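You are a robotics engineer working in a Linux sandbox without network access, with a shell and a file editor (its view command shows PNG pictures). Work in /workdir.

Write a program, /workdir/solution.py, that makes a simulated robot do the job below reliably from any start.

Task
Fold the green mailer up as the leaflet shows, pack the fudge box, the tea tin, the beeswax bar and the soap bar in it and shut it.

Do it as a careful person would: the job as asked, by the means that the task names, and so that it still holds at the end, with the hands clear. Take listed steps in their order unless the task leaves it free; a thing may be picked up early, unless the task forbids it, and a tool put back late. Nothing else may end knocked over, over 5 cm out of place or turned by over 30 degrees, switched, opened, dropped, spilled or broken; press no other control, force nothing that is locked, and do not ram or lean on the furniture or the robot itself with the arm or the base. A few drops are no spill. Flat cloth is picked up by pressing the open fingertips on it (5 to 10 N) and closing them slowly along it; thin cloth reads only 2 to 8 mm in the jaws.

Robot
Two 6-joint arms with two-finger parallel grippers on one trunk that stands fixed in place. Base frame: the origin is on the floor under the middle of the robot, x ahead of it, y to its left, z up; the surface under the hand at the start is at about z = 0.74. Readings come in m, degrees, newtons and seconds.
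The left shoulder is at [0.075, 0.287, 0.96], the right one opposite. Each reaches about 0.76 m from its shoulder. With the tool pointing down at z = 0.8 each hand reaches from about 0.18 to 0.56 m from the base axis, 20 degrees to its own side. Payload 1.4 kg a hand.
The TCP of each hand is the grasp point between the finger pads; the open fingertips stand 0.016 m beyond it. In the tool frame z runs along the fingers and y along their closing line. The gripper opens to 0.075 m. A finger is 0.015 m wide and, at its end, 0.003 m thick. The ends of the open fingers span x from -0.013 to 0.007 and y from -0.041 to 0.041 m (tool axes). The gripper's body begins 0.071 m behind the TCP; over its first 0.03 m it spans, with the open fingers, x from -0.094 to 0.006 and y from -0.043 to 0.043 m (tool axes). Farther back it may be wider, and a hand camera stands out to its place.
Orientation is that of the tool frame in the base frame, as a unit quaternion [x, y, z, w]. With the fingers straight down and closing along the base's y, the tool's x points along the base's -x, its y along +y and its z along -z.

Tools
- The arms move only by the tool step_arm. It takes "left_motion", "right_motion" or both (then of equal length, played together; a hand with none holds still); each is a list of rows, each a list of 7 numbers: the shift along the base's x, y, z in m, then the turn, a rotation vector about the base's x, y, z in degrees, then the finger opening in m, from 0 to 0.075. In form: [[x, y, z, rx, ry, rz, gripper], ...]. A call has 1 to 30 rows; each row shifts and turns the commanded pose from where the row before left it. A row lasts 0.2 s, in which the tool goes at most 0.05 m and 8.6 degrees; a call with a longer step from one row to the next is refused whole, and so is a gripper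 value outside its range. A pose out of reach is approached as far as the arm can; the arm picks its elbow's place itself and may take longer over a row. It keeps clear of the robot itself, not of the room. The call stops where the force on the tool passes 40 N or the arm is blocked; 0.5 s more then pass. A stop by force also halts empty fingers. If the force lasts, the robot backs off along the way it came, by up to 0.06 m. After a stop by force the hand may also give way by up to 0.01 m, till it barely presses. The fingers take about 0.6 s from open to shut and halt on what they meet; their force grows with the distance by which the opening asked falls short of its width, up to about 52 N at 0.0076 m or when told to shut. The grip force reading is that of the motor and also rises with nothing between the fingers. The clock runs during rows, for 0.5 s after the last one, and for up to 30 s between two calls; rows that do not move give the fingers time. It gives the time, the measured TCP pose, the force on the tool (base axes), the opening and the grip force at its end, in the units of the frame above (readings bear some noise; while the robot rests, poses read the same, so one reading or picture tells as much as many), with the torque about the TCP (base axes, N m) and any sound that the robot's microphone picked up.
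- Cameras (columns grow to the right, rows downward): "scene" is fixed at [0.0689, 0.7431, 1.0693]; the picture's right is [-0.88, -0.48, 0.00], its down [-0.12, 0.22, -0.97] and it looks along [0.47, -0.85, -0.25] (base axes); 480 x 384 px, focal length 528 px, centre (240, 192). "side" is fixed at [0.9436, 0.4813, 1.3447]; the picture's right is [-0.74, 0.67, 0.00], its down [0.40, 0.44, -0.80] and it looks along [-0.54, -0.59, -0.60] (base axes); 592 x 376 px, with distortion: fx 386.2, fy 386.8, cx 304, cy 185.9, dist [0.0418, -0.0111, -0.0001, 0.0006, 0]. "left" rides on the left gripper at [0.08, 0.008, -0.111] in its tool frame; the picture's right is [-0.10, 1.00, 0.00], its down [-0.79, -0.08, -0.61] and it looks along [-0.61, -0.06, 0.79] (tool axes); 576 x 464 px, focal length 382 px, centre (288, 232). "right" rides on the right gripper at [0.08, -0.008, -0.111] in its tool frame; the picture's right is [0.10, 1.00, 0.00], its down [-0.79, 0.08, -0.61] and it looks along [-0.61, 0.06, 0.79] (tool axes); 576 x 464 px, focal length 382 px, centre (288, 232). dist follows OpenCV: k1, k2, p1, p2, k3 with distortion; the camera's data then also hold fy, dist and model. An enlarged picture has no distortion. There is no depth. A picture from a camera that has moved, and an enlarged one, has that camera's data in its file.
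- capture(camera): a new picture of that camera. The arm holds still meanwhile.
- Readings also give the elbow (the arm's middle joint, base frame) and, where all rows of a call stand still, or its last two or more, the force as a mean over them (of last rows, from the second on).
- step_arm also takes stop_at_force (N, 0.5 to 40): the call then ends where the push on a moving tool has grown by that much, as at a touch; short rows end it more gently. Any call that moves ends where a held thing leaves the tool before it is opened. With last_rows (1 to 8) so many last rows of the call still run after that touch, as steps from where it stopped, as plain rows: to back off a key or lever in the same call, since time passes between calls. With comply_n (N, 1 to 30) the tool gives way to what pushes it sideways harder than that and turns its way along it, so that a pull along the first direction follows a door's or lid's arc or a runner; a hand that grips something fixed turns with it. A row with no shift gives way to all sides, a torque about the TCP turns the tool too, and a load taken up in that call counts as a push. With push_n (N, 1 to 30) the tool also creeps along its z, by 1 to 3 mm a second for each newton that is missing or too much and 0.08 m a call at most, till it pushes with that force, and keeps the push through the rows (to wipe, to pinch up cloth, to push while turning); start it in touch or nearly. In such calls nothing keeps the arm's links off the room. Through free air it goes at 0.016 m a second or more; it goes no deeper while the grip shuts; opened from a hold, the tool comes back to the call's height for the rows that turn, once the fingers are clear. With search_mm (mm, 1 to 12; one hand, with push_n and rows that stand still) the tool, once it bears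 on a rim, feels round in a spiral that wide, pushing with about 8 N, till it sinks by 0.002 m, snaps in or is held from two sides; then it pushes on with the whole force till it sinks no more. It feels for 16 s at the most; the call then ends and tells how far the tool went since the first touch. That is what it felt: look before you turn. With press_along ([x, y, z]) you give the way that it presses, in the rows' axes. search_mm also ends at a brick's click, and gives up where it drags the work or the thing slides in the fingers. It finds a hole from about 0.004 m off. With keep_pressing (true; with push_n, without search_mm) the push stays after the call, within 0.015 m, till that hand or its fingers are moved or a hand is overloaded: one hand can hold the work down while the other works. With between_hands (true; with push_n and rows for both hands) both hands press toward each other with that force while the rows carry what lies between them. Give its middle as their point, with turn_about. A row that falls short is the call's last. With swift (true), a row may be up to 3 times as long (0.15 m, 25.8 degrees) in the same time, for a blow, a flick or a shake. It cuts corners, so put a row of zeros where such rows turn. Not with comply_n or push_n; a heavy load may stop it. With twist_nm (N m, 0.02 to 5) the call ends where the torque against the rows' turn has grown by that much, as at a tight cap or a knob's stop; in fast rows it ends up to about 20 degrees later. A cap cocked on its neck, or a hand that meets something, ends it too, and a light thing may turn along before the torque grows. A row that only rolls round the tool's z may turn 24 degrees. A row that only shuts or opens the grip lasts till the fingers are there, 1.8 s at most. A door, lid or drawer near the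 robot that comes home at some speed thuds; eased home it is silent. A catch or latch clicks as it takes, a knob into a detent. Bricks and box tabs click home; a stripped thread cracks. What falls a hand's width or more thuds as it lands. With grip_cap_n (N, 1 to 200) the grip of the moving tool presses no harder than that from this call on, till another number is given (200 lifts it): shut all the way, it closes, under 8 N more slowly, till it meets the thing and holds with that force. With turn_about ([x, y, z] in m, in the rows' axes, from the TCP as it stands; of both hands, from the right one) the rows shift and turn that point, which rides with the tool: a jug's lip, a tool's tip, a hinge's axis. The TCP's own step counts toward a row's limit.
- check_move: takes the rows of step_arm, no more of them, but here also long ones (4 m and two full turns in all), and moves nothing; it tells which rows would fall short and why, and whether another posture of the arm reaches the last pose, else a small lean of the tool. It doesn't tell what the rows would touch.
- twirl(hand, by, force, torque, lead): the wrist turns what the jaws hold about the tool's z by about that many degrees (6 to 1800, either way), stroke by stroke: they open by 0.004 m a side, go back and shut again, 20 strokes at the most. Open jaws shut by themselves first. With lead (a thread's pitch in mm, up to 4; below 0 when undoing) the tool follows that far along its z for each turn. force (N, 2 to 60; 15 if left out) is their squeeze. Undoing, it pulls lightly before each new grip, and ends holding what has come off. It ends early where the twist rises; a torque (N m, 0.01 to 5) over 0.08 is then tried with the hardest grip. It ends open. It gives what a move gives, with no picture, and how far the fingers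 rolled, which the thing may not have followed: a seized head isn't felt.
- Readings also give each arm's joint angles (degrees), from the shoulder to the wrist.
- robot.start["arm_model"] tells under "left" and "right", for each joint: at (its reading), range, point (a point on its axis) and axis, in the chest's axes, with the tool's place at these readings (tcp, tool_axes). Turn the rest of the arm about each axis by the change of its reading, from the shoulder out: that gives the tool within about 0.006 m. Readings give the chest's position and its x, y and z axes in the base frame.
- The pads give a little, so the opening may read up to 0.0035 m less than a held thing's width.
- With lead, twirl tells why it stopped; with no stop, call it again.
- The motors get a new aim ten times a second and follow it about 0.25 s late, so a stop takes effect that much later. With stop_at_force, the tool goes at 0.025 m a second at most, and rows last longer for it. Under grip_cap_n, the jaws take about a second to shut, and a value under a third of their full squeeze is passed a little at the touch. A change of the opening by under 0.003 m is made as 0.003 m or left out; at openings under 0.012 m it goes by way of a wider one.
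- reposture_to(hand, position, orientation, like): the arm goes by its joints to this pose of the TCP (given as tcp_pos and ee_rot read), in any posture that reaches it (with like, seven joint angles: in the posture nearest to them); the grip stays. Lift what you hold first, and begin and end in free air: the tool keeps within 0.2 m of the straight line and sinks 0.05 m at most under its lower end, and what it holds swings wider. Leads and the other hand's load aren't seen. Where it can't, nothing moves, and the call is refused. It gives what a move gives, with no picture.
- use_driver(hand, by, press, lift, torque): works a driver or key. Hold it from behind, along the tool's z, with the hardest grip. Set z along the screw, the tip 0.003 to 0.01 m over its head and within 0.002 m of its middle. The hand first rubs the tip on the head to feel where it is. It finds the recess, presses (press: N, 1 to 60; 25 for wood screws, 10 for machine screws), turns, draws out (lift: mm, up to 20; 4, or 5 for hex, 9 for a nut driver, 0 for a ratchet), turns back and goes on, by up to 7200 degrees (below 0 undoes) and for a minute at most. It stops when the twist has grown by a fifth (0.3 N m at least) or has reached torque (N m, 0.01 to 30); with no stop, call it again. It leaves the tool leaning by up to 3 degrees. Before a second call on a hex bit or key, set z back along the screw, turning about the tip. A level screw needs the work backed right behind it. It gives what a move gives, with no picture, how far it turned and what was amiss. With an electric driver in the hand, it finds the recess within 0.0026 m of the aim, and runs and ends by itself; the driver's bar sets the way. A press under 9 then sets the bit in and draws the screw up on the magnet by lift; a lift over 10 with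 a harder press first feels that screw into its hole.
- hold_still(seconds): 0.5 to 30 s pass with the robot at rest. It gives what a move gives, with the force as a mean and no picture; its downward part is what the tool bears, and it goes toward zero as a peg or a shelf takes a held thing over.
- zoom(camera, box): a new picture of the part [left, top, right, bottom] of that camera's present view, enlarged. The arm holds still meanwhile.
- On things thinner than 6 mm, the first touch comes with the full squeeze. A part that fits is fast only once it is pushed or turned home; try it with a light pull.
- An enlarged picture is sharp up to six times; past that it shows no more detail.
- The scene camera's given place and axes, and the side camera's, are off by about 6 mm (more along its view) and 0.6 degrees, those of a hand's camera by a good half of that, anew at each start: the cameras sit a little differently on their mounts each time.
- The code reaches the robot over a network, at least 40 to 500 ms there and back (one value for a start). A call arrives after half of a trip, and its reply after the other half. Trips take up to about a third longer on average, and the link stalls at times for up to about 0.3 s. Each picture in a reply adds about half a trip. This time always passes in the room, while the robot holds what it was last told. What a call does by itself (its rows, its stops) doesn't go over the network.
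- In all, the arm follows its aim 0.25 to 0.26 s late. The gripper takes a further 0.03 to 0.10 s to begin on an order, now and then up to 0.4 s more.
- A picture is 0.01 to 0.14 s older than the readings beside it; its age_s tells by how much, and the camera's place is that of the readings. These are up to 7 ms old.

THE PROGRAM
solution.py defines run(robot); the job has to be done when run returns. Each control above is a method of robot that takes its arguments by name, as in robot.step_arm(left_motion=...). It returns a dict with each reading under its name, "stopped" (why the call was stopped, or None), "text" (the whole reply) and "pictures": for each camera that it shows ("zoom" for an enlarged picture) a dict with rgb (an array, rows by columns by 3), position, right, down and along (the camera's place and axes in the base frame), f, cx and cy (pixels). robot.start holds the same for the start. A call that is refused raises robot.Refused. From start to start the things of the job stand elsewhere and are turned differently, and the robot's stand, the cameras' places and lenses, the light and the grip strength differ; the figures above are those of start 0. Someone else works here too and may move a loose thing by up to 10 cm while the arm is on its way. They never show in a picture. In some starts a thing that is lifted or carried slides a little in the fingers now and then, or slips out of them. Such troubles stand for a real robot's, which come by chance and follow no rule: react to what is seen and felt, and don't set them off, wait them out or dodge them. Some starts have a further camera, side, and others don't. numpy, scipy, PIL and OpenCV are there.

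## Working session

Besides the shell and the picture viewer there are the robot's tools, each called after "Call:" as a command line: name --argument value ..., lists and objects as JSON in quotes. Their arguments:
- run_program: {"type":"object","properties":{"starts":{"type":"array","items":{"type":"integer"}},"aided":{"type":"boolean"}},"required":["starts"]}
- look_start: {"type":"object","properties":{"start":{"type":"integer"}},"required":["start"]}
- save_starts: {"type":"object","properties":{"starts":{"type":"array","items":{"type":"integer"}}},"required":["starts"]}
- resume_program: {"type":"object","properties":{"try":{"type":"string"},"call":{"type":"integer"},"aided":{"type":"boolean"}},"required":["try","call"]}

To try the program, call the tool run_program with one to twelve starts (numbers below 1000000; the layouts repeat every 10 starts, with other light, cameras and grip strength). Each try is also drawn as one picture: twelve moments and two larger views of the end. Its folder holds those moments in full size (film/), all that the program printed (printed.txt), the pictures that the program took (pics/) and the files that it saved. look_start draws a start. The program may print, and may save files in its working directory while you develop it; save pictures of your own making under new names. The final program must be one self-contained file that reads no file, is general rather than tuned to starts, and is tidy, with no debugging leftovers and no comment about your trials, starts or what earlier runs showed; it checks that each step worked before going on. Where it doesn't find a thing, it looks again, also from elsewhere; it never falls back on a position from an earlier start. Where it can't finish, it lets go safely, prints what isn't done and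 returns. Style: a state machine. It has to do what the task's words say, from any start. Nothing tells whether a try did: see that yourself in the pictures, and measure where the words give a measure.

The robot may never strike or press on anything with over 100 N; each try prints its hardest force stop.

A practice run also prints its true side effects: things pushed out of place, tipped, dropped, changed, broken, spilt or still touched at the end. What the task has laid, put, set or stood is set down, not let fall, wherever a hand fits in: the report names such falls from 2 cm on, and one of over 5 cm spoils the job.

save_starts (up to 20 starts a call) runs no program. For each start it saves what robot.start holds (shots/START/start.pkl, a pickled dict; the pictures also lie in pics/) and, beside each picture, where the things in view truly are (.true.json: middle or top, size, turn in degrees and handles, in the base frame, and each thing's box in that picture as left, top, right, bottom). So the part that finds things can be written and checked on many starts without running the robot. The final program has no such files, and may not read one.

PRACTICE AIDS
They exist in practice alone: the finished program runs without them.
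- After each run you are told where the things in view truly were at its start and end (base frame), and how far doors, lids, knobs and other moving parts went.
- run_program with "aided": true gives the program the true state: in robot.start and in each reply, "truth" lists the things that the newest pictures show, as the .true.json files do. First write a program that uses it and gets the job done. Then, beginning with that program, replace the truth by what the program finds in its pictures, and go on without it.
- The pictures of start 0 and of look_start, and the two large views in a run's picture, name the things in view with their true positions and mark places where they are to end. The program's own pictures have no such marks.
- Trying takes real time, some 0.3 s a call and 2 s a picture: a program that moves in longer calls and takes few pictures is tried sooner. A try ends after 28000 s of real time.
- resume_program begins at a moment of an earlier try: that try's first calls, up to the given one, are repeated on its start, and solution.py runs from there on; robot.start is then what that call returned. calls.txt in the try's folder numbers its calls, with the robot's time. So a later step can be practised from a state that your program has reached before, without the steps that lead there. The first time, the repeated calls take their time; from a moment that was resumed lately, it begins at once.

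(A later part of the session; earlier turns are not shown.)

```bash
cd /workdir; cat dev/d_vision.py dev/e_rig.py dev/f_calib.py dev/g_place.py
```

```text
# ---------------------------------------------------------------- seeing

def camera_frame(picture):
    return Frame(picture["position"], orthonormal(np.c_[picture["right"], picture["down"], picture["along"]]))


class View:
    """A picture, the camera's place, and how well that place is known (m, radians)."""

    def __init__(self, picture, frame, spread):
        self.rgb, self.f, self.centre = picture["rgb"], picture["f"], vec(picture["cx"], picture["cy"])
        self.frame, self.spread = frame, np.repeat(spread, 3)
        self.hidden = np.zeros(self.rgb.shape[:2], np.uint8)
        colours = self.rgb.astype(np.float32)
        self.green = cv2.GaussianBlur(colours[..., 1] - np.maximum(colours[..., 0], colours[..., 2]), (0, 0), 0.7)

    def project(self, points):
        local = self.frame.inverse() @ points
        return local[..., :2] / np.maximum(local[..., 2:], 0.005) * self.f + self.centre

    def on_plane(self, pixels, height):
        rays = np.c_[(np.atleast_2d(pixels) - self.centre) / self.f, np.ones(len(np.atleast_2d(pixels)))] @ self.frame.axes.T
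        return self.frame.origin + rays * (height - self.frame.origin[2]) / np.minimum(rays[:, 2:], -1e-3)

    def sample(self, image, points):
        """The image's values at a grid of points in the room, and where they are in sight."""
        x, y = np.float32(np.moveaxis(self.project(points) - 0.5, -1, 0))
        seen = cv2.remap(1 - self.hidden, x, y, cv2.INTER_NEAREST) > 0
        return cv2.remap(image, x, y, cv2.INTER_LINEAR), seen

    def hide(self, hulls, margin):
        mask = np.zeros_like(self.hidden)
        for hull in hulls:
            if ((self.frame.inverse() @ hull)[:, 2] > 0.005).any():
                cv2.fillConvexPoly(mask, cv2.convexHull(np.int32(np.clip(self.project(hull), -9999, 9999))), 1)
        self.hidden |= cv2.dilate(mask, cv2.getStructuringElement(cv2.MORPH_ELLIPSE, (2 * margin + 1,) * 2))

    @cached_property
    def green_edges(self):
        """Points where green ends, with the directions that lead out of it."""
        box = np.ones((7, 7), np.uint8)
        high, low = cv2.dilate(self.green, box), cv2.erode(self.green, box)
        excess = self.green - (high + np.minimum(low, 0)) / 2
        inside = np.uint8((excess > 0) & (high > 12) & (self.green > 3))
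        rim = inside > cv2.erode(inside, cv2.getStructuringElement(cv2.MORPH_CROSS, (3, 3)))
        rim &= (low < 0.3 * high) & (self.hidden == 0)
        y, x = np.nonzero(rim[3:-3, 3:-3])
        y, x = y + 3, x + 3
        slope = np.c_[cv2.Sobel(self.green, cv2.CV_32F, 1, 0)[y, x], cv2.Sobel(self.green, cv2.CV_32F, 0, 1)[y, x]] / 8
        steep = np.linalg.norm(slope, axis=1) + 1e-6
        out = -slope / steep[:, None]
        return np.c_[x, y] + 0.5 + out * np.clip(excess[y, x] / steep, -1, 1.2)[:, None], out


COARSE = (30, 20, 12, 8, 5, 3, 2, 1.5, 1, 1, 1)
FINE = COARSE[3:]


def edge_terms(view, mailer, scale):
    """Match a view's green edges with the mailer's: weights, misses and their slopes by each unknown."""
    pixels, normals = view.green_edges
    points, outward, tangent, owner = mailer.visible_edges(view.frame.origin)
    spots = view.project(points)
    along = view.project(points + 1e-4 * tangent) - spots
    length = np.linalg.norm(along, axis=1, keepdims=True) + 1e-12
    across = along[:, ::-1] * [-1, 1] / length
    across *= np.sign(((view.project(points + 1e-4 * outward) - spots) * across).sum(1))[:, None]
    stress = 2 * max(scale, 5)
    k = cKDTree(np.c_[spots, across * stress]).query(np.c_[pixels, normals * stress])[1]
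    points, across, offset = points[k], across[k], pixels - spots[k]
    miss = (offset * across).sum(1)
    aside = np.maximum(np.abs((offset * along[k] / length[k]).sum(1)) - length[k, 0] * PATTERN.SPACING / 2e-4, 0)
    weight = ((normals * across).sum(1) > 0.7) / (1 + (miss ** 2 + aside ** 2) / (1.5 * scale) ** 2) ** 2
    local = view.frame.inverse() @ points
    depth = np.maximum(local[:, 2:], 0.005)
    slope = np.c_[across / depth, -(across * local[:, :2]).sum(1, keepdims=True) / depth ** 2] @ view.frame.axes.T * view.f
    creases = [np.cross(f.axes @ axis, points - f @ crease)
               for f, axis, crease in zip(mailer.panels(), PATTERN.axis, PATTERN.crease)]
    by_angles = np.einsum("kni,ni->nk", np.array(creases), slope) * PATTERN.moves_with[owner[k]]
    by_mailer = np.c_[slope, np.cross(points - mailer.frame.origin, slope), by_angles]
    return weight, miss, by_mailer, -np.c_[slope, np.cross(points - view.frame.origin, slope)]


def fit(views, mailer, place=(1e-6,) * 6, creases=None, scales=FINE):
    """Adjust the mailer and the views' cameras, each within its spread, till the edges agree.

    Returns the mailer, the share of edges explained in each view, and the information matrix.
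    """
    first, frames, names = mailer, [v.frame for v in views], PATTERN.names
    own = 6 + len(names)
    spread = np.r_[place, np.radians([(creases or {}).get(n, 1e-4) for n in names]), *[v.spread for v in views]]
    for scale in scales:
        information, shares = np.zeros((len(spread),) * 2), []
        pull = -np.r_[mailer.frame.minus(first.frame), np.radians([mailer.angles[n] - first.angles[n] for n in names]),
                      *[v.frame.minus(f) for v, f in zip(views, frames)]] / spread ** 2
        for i, view in enumerate(views):
            weight, miss, by_mailer, by_camera = edge_terms(view, mailer, scale)
            shares.append(weight.sum() / max(len(weight), 100))
            columns = np.r_[:own, own + 6 * i:own + 6 * i + 6]
            slopes = np.c_[by_mailer, by_camera]
            weighted = slopes.T * weight / (8 * scale ** 2)
            information[np.ix_(columns, columns)] += weighted @ slopes
            pull[columns] += weighted @ miss
        step = spread * np.linalg.solve(information * spread * spread[:, None] + np.eye(len(spread)), pull * spread)
        mailer = Mailer(mailer.frame.nudged(step[:6]),
                        {n: mailer.angles[n] + d for n, d in zip(names, np.degrees(step[6:own]))})
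        for view, nudge in zip(views, step[own:].reshape(-1, 6)):
            view.frame = view.frame.nudged(nudge)
    return mailer, shares, information


def refit(views, mailer, doubts=(), rocking=False):
    """Fit the mailer anew, trying several angles for the creases in doubt; also the share of edges explained."""
    frames = [view.frame for view in views]
    place = (0.015, 0.015, 0.01, 0.1, 0.02, 0.1) if rocking else (0.015, 0.015, 0.0005, 0.003, 0.003, 0.1)
    creases = {name: 15 if name in doubts else 4 for name in PATTERN.names[1:]}

    def attempt(guess):
        for view, frame in zip(views, frames):
            view.frame = frame
        found, shares, _ = fit(views, guess, place, creases, COARSE)
        return found, np.mean(shares)

    guesses = [mailer.rocked(0), mailer.rocked(mailer.angles["back"])] if rocking else [mailer]
    best = max(map(attempt, guesses), key=lambda result: result[1])
    for name in doubts:
        others = [attempt(best[0].bent({name: mailer.angles[name] + step})) for step in (-50, -25, 25)]
        best = max(best, *others, key=lambda result: result[1])
    return attempt(best[0])


def table_grid(cell):
    """Points of the table's plane in front of the robot; rows run along y."""
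    x, y = np.meshgrid(np.arange(-0.1, 1.0, cell), np.arange(-0.75, 0.75, cell))
    return np.stack([x, y, np.full_like(x, TABLE + CARD)], -1)


def search_blank(views):
    """The flat blank's rough place, and the share of it that the views bear out."""
    cell = 0.005
    grid = table_grid(cell)
    votes, counts = np.zeros(grid.shape[:2], np.float32), 1e-6
    for view in views:
        colours = view.rgb.astype(np.float32)
        wood = colours[..., 0] - colours[..., 2] > 0.15 * colours[..., 0] + 8
        vote, seen = view.sample(np.where(view.green > 10, 1, np.where(wood, -1, 0)).astype(np.float32), grid)
        votes, counts = votes + vote * seen, counts + np.abs(vote) * seen
    votes = np.float32(votes / np.maximum(counts, 1))
    offsets = np.stack(np.meshgrid(*[np.arange(-70, 71) * cell] * 2), -1)
    best = (-np.inf, None)
    for yaw in range(-180, 180, 3):
        shape = np.float32(PATTERN.panel_at(offsets @ turn(Z, yaw)[:2, :2]) >= 0)
        _, score, _, (column, row) = cv2.minMaxLoc(cv2.filter2D(votes, -1, shape / shape.sum(), borderType=cv2.BORDER_CONSTANT))
        if score > best[0]:
            best = (score, Frame((*grid[row, column, :2], TABLE), turn(Z, yaw)))
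    return Mailer(best[1]), best[0]


def fingertip_marks(gap):
    return np.array([(0.0055, side * (gap / 2 + 0.0012), 0) for side in (1, -1)])


def find_fingertips(view, expected):
    """The pixels of the two fingertips' ends, or None where they do not stand out."""
    light, found = view.rgb.max(2).astype(np.float32), []
    for x, y in np.int32(expected):
        patch = cv2.resize(light[y - 32:y + 40, x - 32:x + 32], None, fx=4, fy=4, interpolation=cv2.INTER_LINEAR)
        dark, bright = np.percentile(patch, 4), np.percentile(patch, 55)
        solid = cv2.morphologyEx(np.uint8(patch < (dark + bright) / 2), cv2.MORPH_OPEN, np.ones((9, 9), np.uint8))
        _, labels, stats, _ = cv2.connectedComponentsWithStats(solid)
        if bright < dark + 50 or len(stats) < 2:
            return None
        rows, columns = np.nonzero(labels == 1 + np.argmax(stats[1:, cv2.CC_STAT_AREA]))
        end = columns[rows < rows.min() + 12]
        if rows.min() < 4 or np.ptp(end) > 56:
            return None
        found.append((x - 32 + (end.mean() + 0.5) / 4, y - 32 + rows.min() / 4))
    return np.array(found)


# ---------------------------------------------------------------- the robot

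JOINT_STEP = np.radians([5, 5, 6, 8, 8, 8])


class Trouble(Exception):
    """A step did not work."""


class Stop:
    """A point on a hand's way: the fingertips' frame, their opening, and the force they should exert."""

    def __init__(self, frame, grip=None, force=(0, 0, 0), torque=(0, 0, 0)):
        self.frame = Frame(frame.origin, frame.axes * [1, np.sign(np.linalg.det(frame.axes)), 1])
        self.grip, self.load = grip, np.r_[force, torque].astype(float)


class Rig:
    """Moves the arms by their true fingertip frames, and takes pictures with corrected cameras."""

    def __init__(self, robot):
        self.robot = robot
        self.arms = {name: Arm(name, robot.start) for name in SIDE}
        self.left, self.right = self.arms.values()
        self.fixed = {name: {k: v for k, v in picture.items() if k != "rgb"} | {"size": picture["rgb"].shape[1::-1]}
                      for name, picture in robot.start["pictures"].items() if name not in SIDE}
        self.corrections = {name: np.zeros(6) for name in self.fixed}
        self.sounds = []

    def other(self, arm):
        return self.right if arm is self.left else self.left

    def absorb(self, reply):
        self.reply = reply
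        for arm in self.arms.values():
            arm.read(reply)

    def row(self, arm):
        """The rows that take the arm's command to what is wanted now."""
        jacobian = arm.jacobian(arm.wanted)[1]
        command = arm.wanted + arm.trim + arm.drag * arm.sense + jacobian.T @ arm.load / STIFFNESS
        arm.command = np.clip(command, arm.range[:, 0] + 0.005, arm.range[:, 1] - 0.005)
        frame = arm.chain(arm.command)[0]
        step = (frame @ TIP.inverse()).minus(arm.sent @ TIP.inverse())
        arm.sent = frame
        return np.r_[step[:3], np.degrees(step[3:]), arm.grip]

    def send(self, rows, **options):
        """Play rows (for each hand a list of equal length), splitting steps that are too long."""
        played = {name: [] for name in rows}
        for steps in zip(*rows.values()):
            parts = int(max(max(np.linalg.norm(s[:3]) / 0.048, np.linalg.norm(s[3:6]) / 8.4) for s in steps)) + 1
            for name, step in zip(rows, steps):
                played[name] += [[*map(float, step[:6] / parts), float(step[6])]] * parts
        for i in range(0, len(next(iter(played.values()))), 30):
            reply = self.robot.step_arm(**{name + "_motion": r[i:i + 30] for name, r in played.items()}, **options)
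            self.absorb(reply)
            if reply["stopped"] or "out of reach" in reply["text"]:
                for name in rows:
                    self.arms[name].lose_track()
                raise Trouble(f"the arm stopped short: {reply['stopped'] or 'out of reach'}")

    def move(self, ways, speed=0.15, rest=1, **options):
        """Take each arm through its stops; the arms pass their stops together. `speed` is in m/s."""
        ways = {arm: way if isinstance(way, list) else [way] for arm, way in ways.items()}
        plans = {arm: [] for arm in ways}
        lasts = {arm: Stop(arm.goal, arm.grip, *arm.load.reshape(2, 3)) for arm in ways}
        for stops in zip(*ways.values()):
            count = 1
            for last, stop in zip(lasts.values(), stops):
                step = stop.frame.minus(last.frame)
                length = max(np.linalg.norm(step[:3]), 0.2 * np.linalg.norm(step[3:]), 0.003 * np.linalg.norm(stop.load - last.load))
                length = max(length, abs(stop.grip - last.grip) / 2 if stop.grip and last.grip else 0)
                count = max(count, int(np.ceil(length / (0.2 * speed) - 0.05)))
            for arm, stop in zip(ways, stops):
                last, plan = lasts[arm], plans[arm]
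                grip = last.grip if stop.grip is None else stop.grip
                for share in np.arange(1, count + 1) / count:
                    load = last.load + share * (stop.load - last.load)
                    q, miss = arm.angles_for(last.frame.blend(stop.frame, share), plan[-1][0] if plan else None, load)
                    if miss > 0.012 and share == 1:
                        raise Trouble(f"the {arm.name} hand cannot reach {stop.frame.origin.round(3)}")
                    plan.append((q, last.grip + share * (grip - last.grip) if grip and last.grip else grip, load))
                lasts[arm] = Stop(stop.frame, grip, *stop.load.reshape(2, 3))
        self.play(plans, rest, **options)

    def travel(self, stops, rest=0):
        """Swing each arm to a stop through free air, joint by joint."""
        ends = {arm: arm.posture(stop.frame) for arm, stop in stops.items()}
        if any(miss > 0.008 for _, miss in ends.values()):
            raise Trouble("a hand cannot reach its place")
        count = 1 + int(max(np.abs((q - arm.wanted) / JOINT_STEP).max() for arm, (q, _) in ends.items()))
        self.play({arm: [(q, arm.grip if stops[arm].grip is None else stops[arm].grip, np.zeros(6))
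                         for q in np.linspace(arm.wanted, end, count + 1)[1:]] for arm, (end, _) in ends.items()}, rest)

    def play(self, plans, rest, **options):
        """Run through each arm's joint angles, openings and loads, and stay for `rest` rows."""
        rows = {}
        for arm, plan in plans.items():
            rows[arm.name] = []
            for q, arm.grip, arm.load in plan + plan[-1:] * rest:
                arm.sense = np.clip(arm.sense + (q - arm.wanted) / 0.004, -1, 1)
                arm.wanted = q
                rows[arm.name].append(self.row(arm))
        self.send(rows, **options)

    def resume(self, arm):
        """In free air: give the arm its place outright, so that later steps start from a known command."""
        arm.sent, arm.lost = arm.chain(arm.wanted)[0], False
        tcp = arm.sent @ TIP.inverse()
        self.absorb(self.robot.reposture_to(
            hand=arm.name, position=tcp.origin.tolist(), orientation=Rotation.from_matrix(tcp.axes).as_quat().tolist(),
            like=np.degrees(np.insert(arm.wanted, 2, 0)).tolist()))

    def settle(self, *arms, within=0.001):
        """In free air: correct the commands till the fingertips are where they are wanted."""
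        for _ in range(4):
            rows = {}
            for arm in arms:
                miss = arm.tip.minus(arm.goal)
                if np.linalg.norm(miss[:3]) > within or np.linalg.norm(miss[3:]) > 15 * within:
                    arm.learn()
                    rows[arm.name] = [self.row(arm), self.row(arm)]
            if not rows:
                return
            self.send(rows)

    def grip(self, arm, opening, **options):
        arm.grip = opening
        self.send({arm.name: [self.row(arm)] * 1}, **options)

    def look(self, arm):
        """A view from the arm's own camera; it notes the joints, for learning the arm's errors."""
        picture = self.robot.capture(camera=arm.name)["pictures"][arm.name]
        arm.q = arm.solve(camera_frame(picture) @ arm.mount.inverse(), arm.q)[0]
        view = View(picture, arm.tip @ arm.true_mount(arm.error), (0.0015, np.radians(0.3)))
        view.q, view.lag, view.gap = arm.q.copy(), arm.command - arm.q, arm.gap
        view.hide(arm.tip @ finger_hulls(arm.gap), 16)
        view.hide(self.other(arm).hulls(), 6)
        return view

    def watch(self, name, points=None):
        """A view from a fixed camera, enlarged to hold `points`."""
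        camera = self.fixed[name]
        frame = camera_frame(camera).nudged(self.corrections[name])
        box = np.r_[0, 0, camera["size"]]
        if points is not None:
            local = frame.inverse() @ points
            pixels = local[:, :2] / np.maximum(local[:, 2:], 0.05) * camera["f"] + [camera["cx"], camera["cy"]]
            low, high = np.maximum(pixels.min(0) - 8, 0), np.minimum(pixels.max(0) + 8, camera["size"])
            if (high - low > 20).all():
                box = np.r_[low, high]
        picture = self.robot.zoom(camera=name, box=[int(b) for b in box])["pictures"]["zoom"]
        view = View(picture, frame, (0.001, np.radians(0.1)))
        view.hide(self.left.hulls() + self.right.hulls(), 6)
        return view


# ---------------------------------------------------------------- learning the arms' errors

class Survey:
    """Views of the flat blank, from which the errors of the arms and the fixed cameras are found."""
    SCATTER = np.r_[[0.0004] * 3, [0.0015] * 3]
    FIXED_SPREAD = np.r_[[0.007] * 3, np.radians([0.6] * 3)]

    def __init__(self, rig):
        self.rig, self.places, self.sights = rig, [], []
        self.tips = {name: [] for name in SIDE}

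    def begin(self, mailer):
        """The blank lies in a new place from here on."""
        self.places.append(mailer.frame)

    def add(self, name, view, scales=COARSE):
        """Find a view's camera from the blank in it; tells whether that worked."""
        if name in SIDE:
            arm = self.rig.arms[name]
            tips = find_fingertips(view, view.project(arm.tip @ fingertip_marks(view.gap)))
            if tips is not None:
                self.tips[name].append((view.gap, (tips - view.centre) / view.f))
        view.spread = np.repeat([0.02, 0.06], 3)
        _, (share,), information = fit([view], Mailer(self.places[-1]), scales=scales)
        if share < (0.5 if name in SIDE else 0.25):
            return False
        covariance = np.linalg.inv(information[-6:, -6:] + np.eye(6)) + np.diag(self.SCATTER ** 2)
        root = np.linalg.cholesky(np.linalg.inv(covariance)).T
        posture = (view.q, view.lag, self.rig.arms[name].gravity(view.q)) if name in SIDE else None
        self.sights.append((name, len(self.places) - 1, self.places[-1].inverse() @ view.frame, root, posture))
        return True

    def count(self, name):
        return sum(sight[0] == name for sight in self.sights)

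    def misses(self, name, error, places):
        """How far one camera's sights are from what the error terms predict, in spreads."""
        arm, rows = self.rig.arms.get(name), []
        if arm:
            mount = arm.true_mount(error)
            rows.append(error / ERROR_SPREAD)
            if self.tips[name]:
                gap, seen = (np.median(values, 0) for values in zip(*self.tips[name]))
                local = mount.inverse() @ fingertip_marks(gap)
                rows.append((local[:, :2] / local[:, 2:] - seen).ravel() / 0.0015)
        else:
            frame = camera_frame(self.rig.fixed[name]).nudged(error)
            rows.append(error / self.FIXED_SPREAD)
        for camera, place, relative, root, posture in self.sights:
            if camera == name:
                if arm:
                    frame = arm.true_tip(posture[0], posture[1], error, posture[2]) @ mount
                miss = root @ frame.minus(places[place] @ relative)
                rows.append(miss / (1 + miss @ miss / 40) ** 0.25)
        return np.concatenate(rows)

    def solve(self):
        """Find all errors and the blank's places together; returns the blank's last place."""
        rig = self.rig
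        for _ in range(4):
            errors = {name: arm.error for name, arm in rig.arms.items()} | rig.corrections
            shared = 3 * len(self.places)
            size = shared + sum(map(len, errors.values()))
            normal, pull, at = np.diag([1 / 0.1 ** 2] * shared + [0.0] * (size - shared)), np.zeros(size), shared
            spans = {}
            for name, error in errors.items():
                def misses(step, name=name, error=error):
                    return self.misses(name, error + step[shared:], self.moved(step[:shared]))
                now = misses(np.zeros(shared + len(error)))
                slopes = np.array([misses(step) - now for step in np.eye(shared + len(error)) * 1e-6]) / 1e-6
                spans[name] = np.r_[at:at + len(error)]
                columns, at = np.r_[:shared, spans[name]], at + len(error)
                normal[np.ix_(columns, columns)] += slopes @ slopes.T
                pull[columns] -= slopes @ now
            step = np.linalg.solve(normal, pull)
            self.places = self.moved(step[:shared])
            for name, error in errors.items():
                error += step[spans[name]]
            if np.abs(step).max() < 3e-4:
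                break
        return Mailer(self.places[-1])

    def moved(self, steps):
        return [place.nudged(vec(x, y, 0, 0, 0, a)) for place, (x, y, a) in zip(self.places, steps.reshape(-1, 3))]


# ---------------------------------------------------------------- shoving the blank into place
# Points of the table's plane are complex numbers here, and so are turns.

CENTROID, GYRATION = 0.0666j, 0.18
# Places on the blank's right half where a finger can push (mm), and the way each edge faces (degrees).
PUSH_SPOTS = [(35, -129.5, -90), (85, -129.5, -90), (135, -125, -87), (166.5, -98, 0), (210, -62.5, -87), (238.5, 0, 0),
              (210, 62.5, 87), (166.5, 98, 0), (143, 174, -29), (150.3, 210, 0), (130, 241.2, 70.5), (92, 283, 0),
              (15, 315.8, 90), (55, 315.8, 90)]


def flat(point):
    return point[..., 0] + 1j * point[..., 1]


def upright(point, height):
    return vec(point.real, point.imag, height)


class Shover:
    """Plans pushes on the flat blank's edges. Each push turns the blank about a fixed centre."""

    def __init__(self, rig):
        self.rig = rig
        rows = []
        for x, y, facing in PUSH_SPOTS + [(-x, y, 180 - facing) for x, y, facing in PUSH_SPOTS]:
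            spot, inward = (x + 1j * y) * MM, -np.exp(1j * np.radians(facing))
            for slant in (-12, 0, 12):
                force = inward * np.exp(1j * np.radians(slant))
                rate = ((spot - CENTROID).conjugate() * force).imag / GYRATION ** 2 + 1e-6
                pivot = CENTROID + 1j * force / rate
                for length in (0.014, 0.02, 0.03, 0.045, 0.07, 0.1, 0.14):
                    rows.append((spot, inward, pivot, np.sign(rate) * length / abs(spot - pivot)))
        self.spot, self.inward, self.pivot, angle = np.array(rows).T
        self.angle = angle.real
        self.hull = flat(cv2.convexHull(np.float32(PATTERN.edge))[:, 0])

    def after(self, place, facing, share, pushes=slice(None)):
        """Where the blank lies, and how it is turned, after a share of the pushes."""
        spin = np.exp(1j * self.angle[pushes] * share)
        return place + facing * self.pivot[pushes] * (1 - spin), facing * spin

    def plan(self, frame, target, obstacles):
        """The first of the few pushes that bring the blank nearest to the target."""
        place, facing = np.array([flat(frame.origin)]), np.array([flat(frame.axes[:, 0])])
        extent = (place + facing * self.hull).real
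        near, far = min(extent.min() - 0.003, 0.16), max(extent.max() + 0.003, target.origin[0] + 0.335)
        shoulders = np.array([flat(arm.points[0]) for arm in self.rig.arms.values()])
        first, best = None, (np.inf, None)
        for depth in range(5):
            allowed = np.abs(self.angle) < 0.7
            for share in (0, 0.5, 1):
                places, facings = self.after(place[:, None], facing[:, None], share)
                finger = places + facings * self.spot
                reach = np.abs(finger[..., None] - shoulders).min(-1)
                extent = (places[..., None] + facings[..., None] * self.hull).real
                allowed = allowed & (finger.real > target.origin[0] - 0.04) & (reach < 0.53) & (extent.min(-1) > near)
                allowed &= (extent.max(-1) < far) & (places.real > min(target.origin[0] - 0.02, frame.origin[0] - 0.003))
            cost = (np.abs(places - flat(target.origin)) + 0.25 * np.abs(np.angle(facings / flat(target.axes[:, 0]))))
            for obstacle in obstacles:
                local = (obstacle - places) / facings
                cost += 0.1 * np.clip(1 - PATTERN.distance(np.stack([local.real, local.imag], -1)) / 0.06, 0, 1)
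            cost = np.where(allowed, cost, np.inf).ravel()
            order = np.argsort(cost)[:min(3000, allowed.sum())]
            cells = np.c_[places.real.ravel()[order] / 0.012, places.imag.ravel()[order] / 0.012, np.angle(facings.ravel()[order]) / 0.08]
            order = order[np.sort(np.unique(cells.round(), axis=0, return_index=True)[1])[:60]]
            if not len(order):
                break
            first = order if first is None else first[order // len(self.angle)]
            place, facing = places.ravel()[order], facings.ravel()[order]
            best = min(best, (cost[order[0]] + 0.008 * depth, first[0]))
        if best[1] is None:
            raise Trouble("no edge of the blank can be reached")
        return best[1]

    def shove(self, frame, push):
        """Carry out a push; returns the arm and where the blank should now lie."""
        rig, poses = self.rig, [self.after(flat(frame.origin), flat(frame.axes[:, 0]), share, push) for share in np.linspace(0, 1, 5)]
        place, facing = poses[2]
        middle = upright(place + facing * self.spot[push], TABLE)
        arm = min(rig.arms.values(), key=lambda arm: np.linalg.norm(arm.points[0] - middle))
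        along = 1j * self.inward[push]
        along *= np.sign((facing * along / flat(middle - arm.points[0])).real)

        def finger(pose, back, height):
            point = upright(pose[0] + pose[1] * (self.spot[push] - back * self.inward[push]), TABLE + height)
            return arm.outreach(Frame(point, aim(np.angle(pose[1] * along, deg=True))))

        rig.move({arm: [Stop(finger(poses[0], 0.014, 0.08), SHUT), Stop(finger(poses[0], 0.014, 0.012))]}, 0.2)
        rig.settle(arm, within=0.002)
        rig.move({arm: [Stop(finger(poses[0], 0.014, 0), force=-2 * Z)]
                  + [Stop(finger(pose, -0.001, 0), force=-2 * Z) for pose in poses]
                  + [Stop(finger(poses[-1], -0.001, 0), force=-2 * Z), Stop(finger(poses[-1], 0.012, 0.01))]}, 0.06, rest=0)
        rig.move({arm: Stop(finger(poses[-1], 0.012, 0.08))}, 0.2, rest=0)
        return arm, Frame(upright(poses[-1][0], TABLE), turn(Z, np.angle(poses[-1][1], deg=True)))
```

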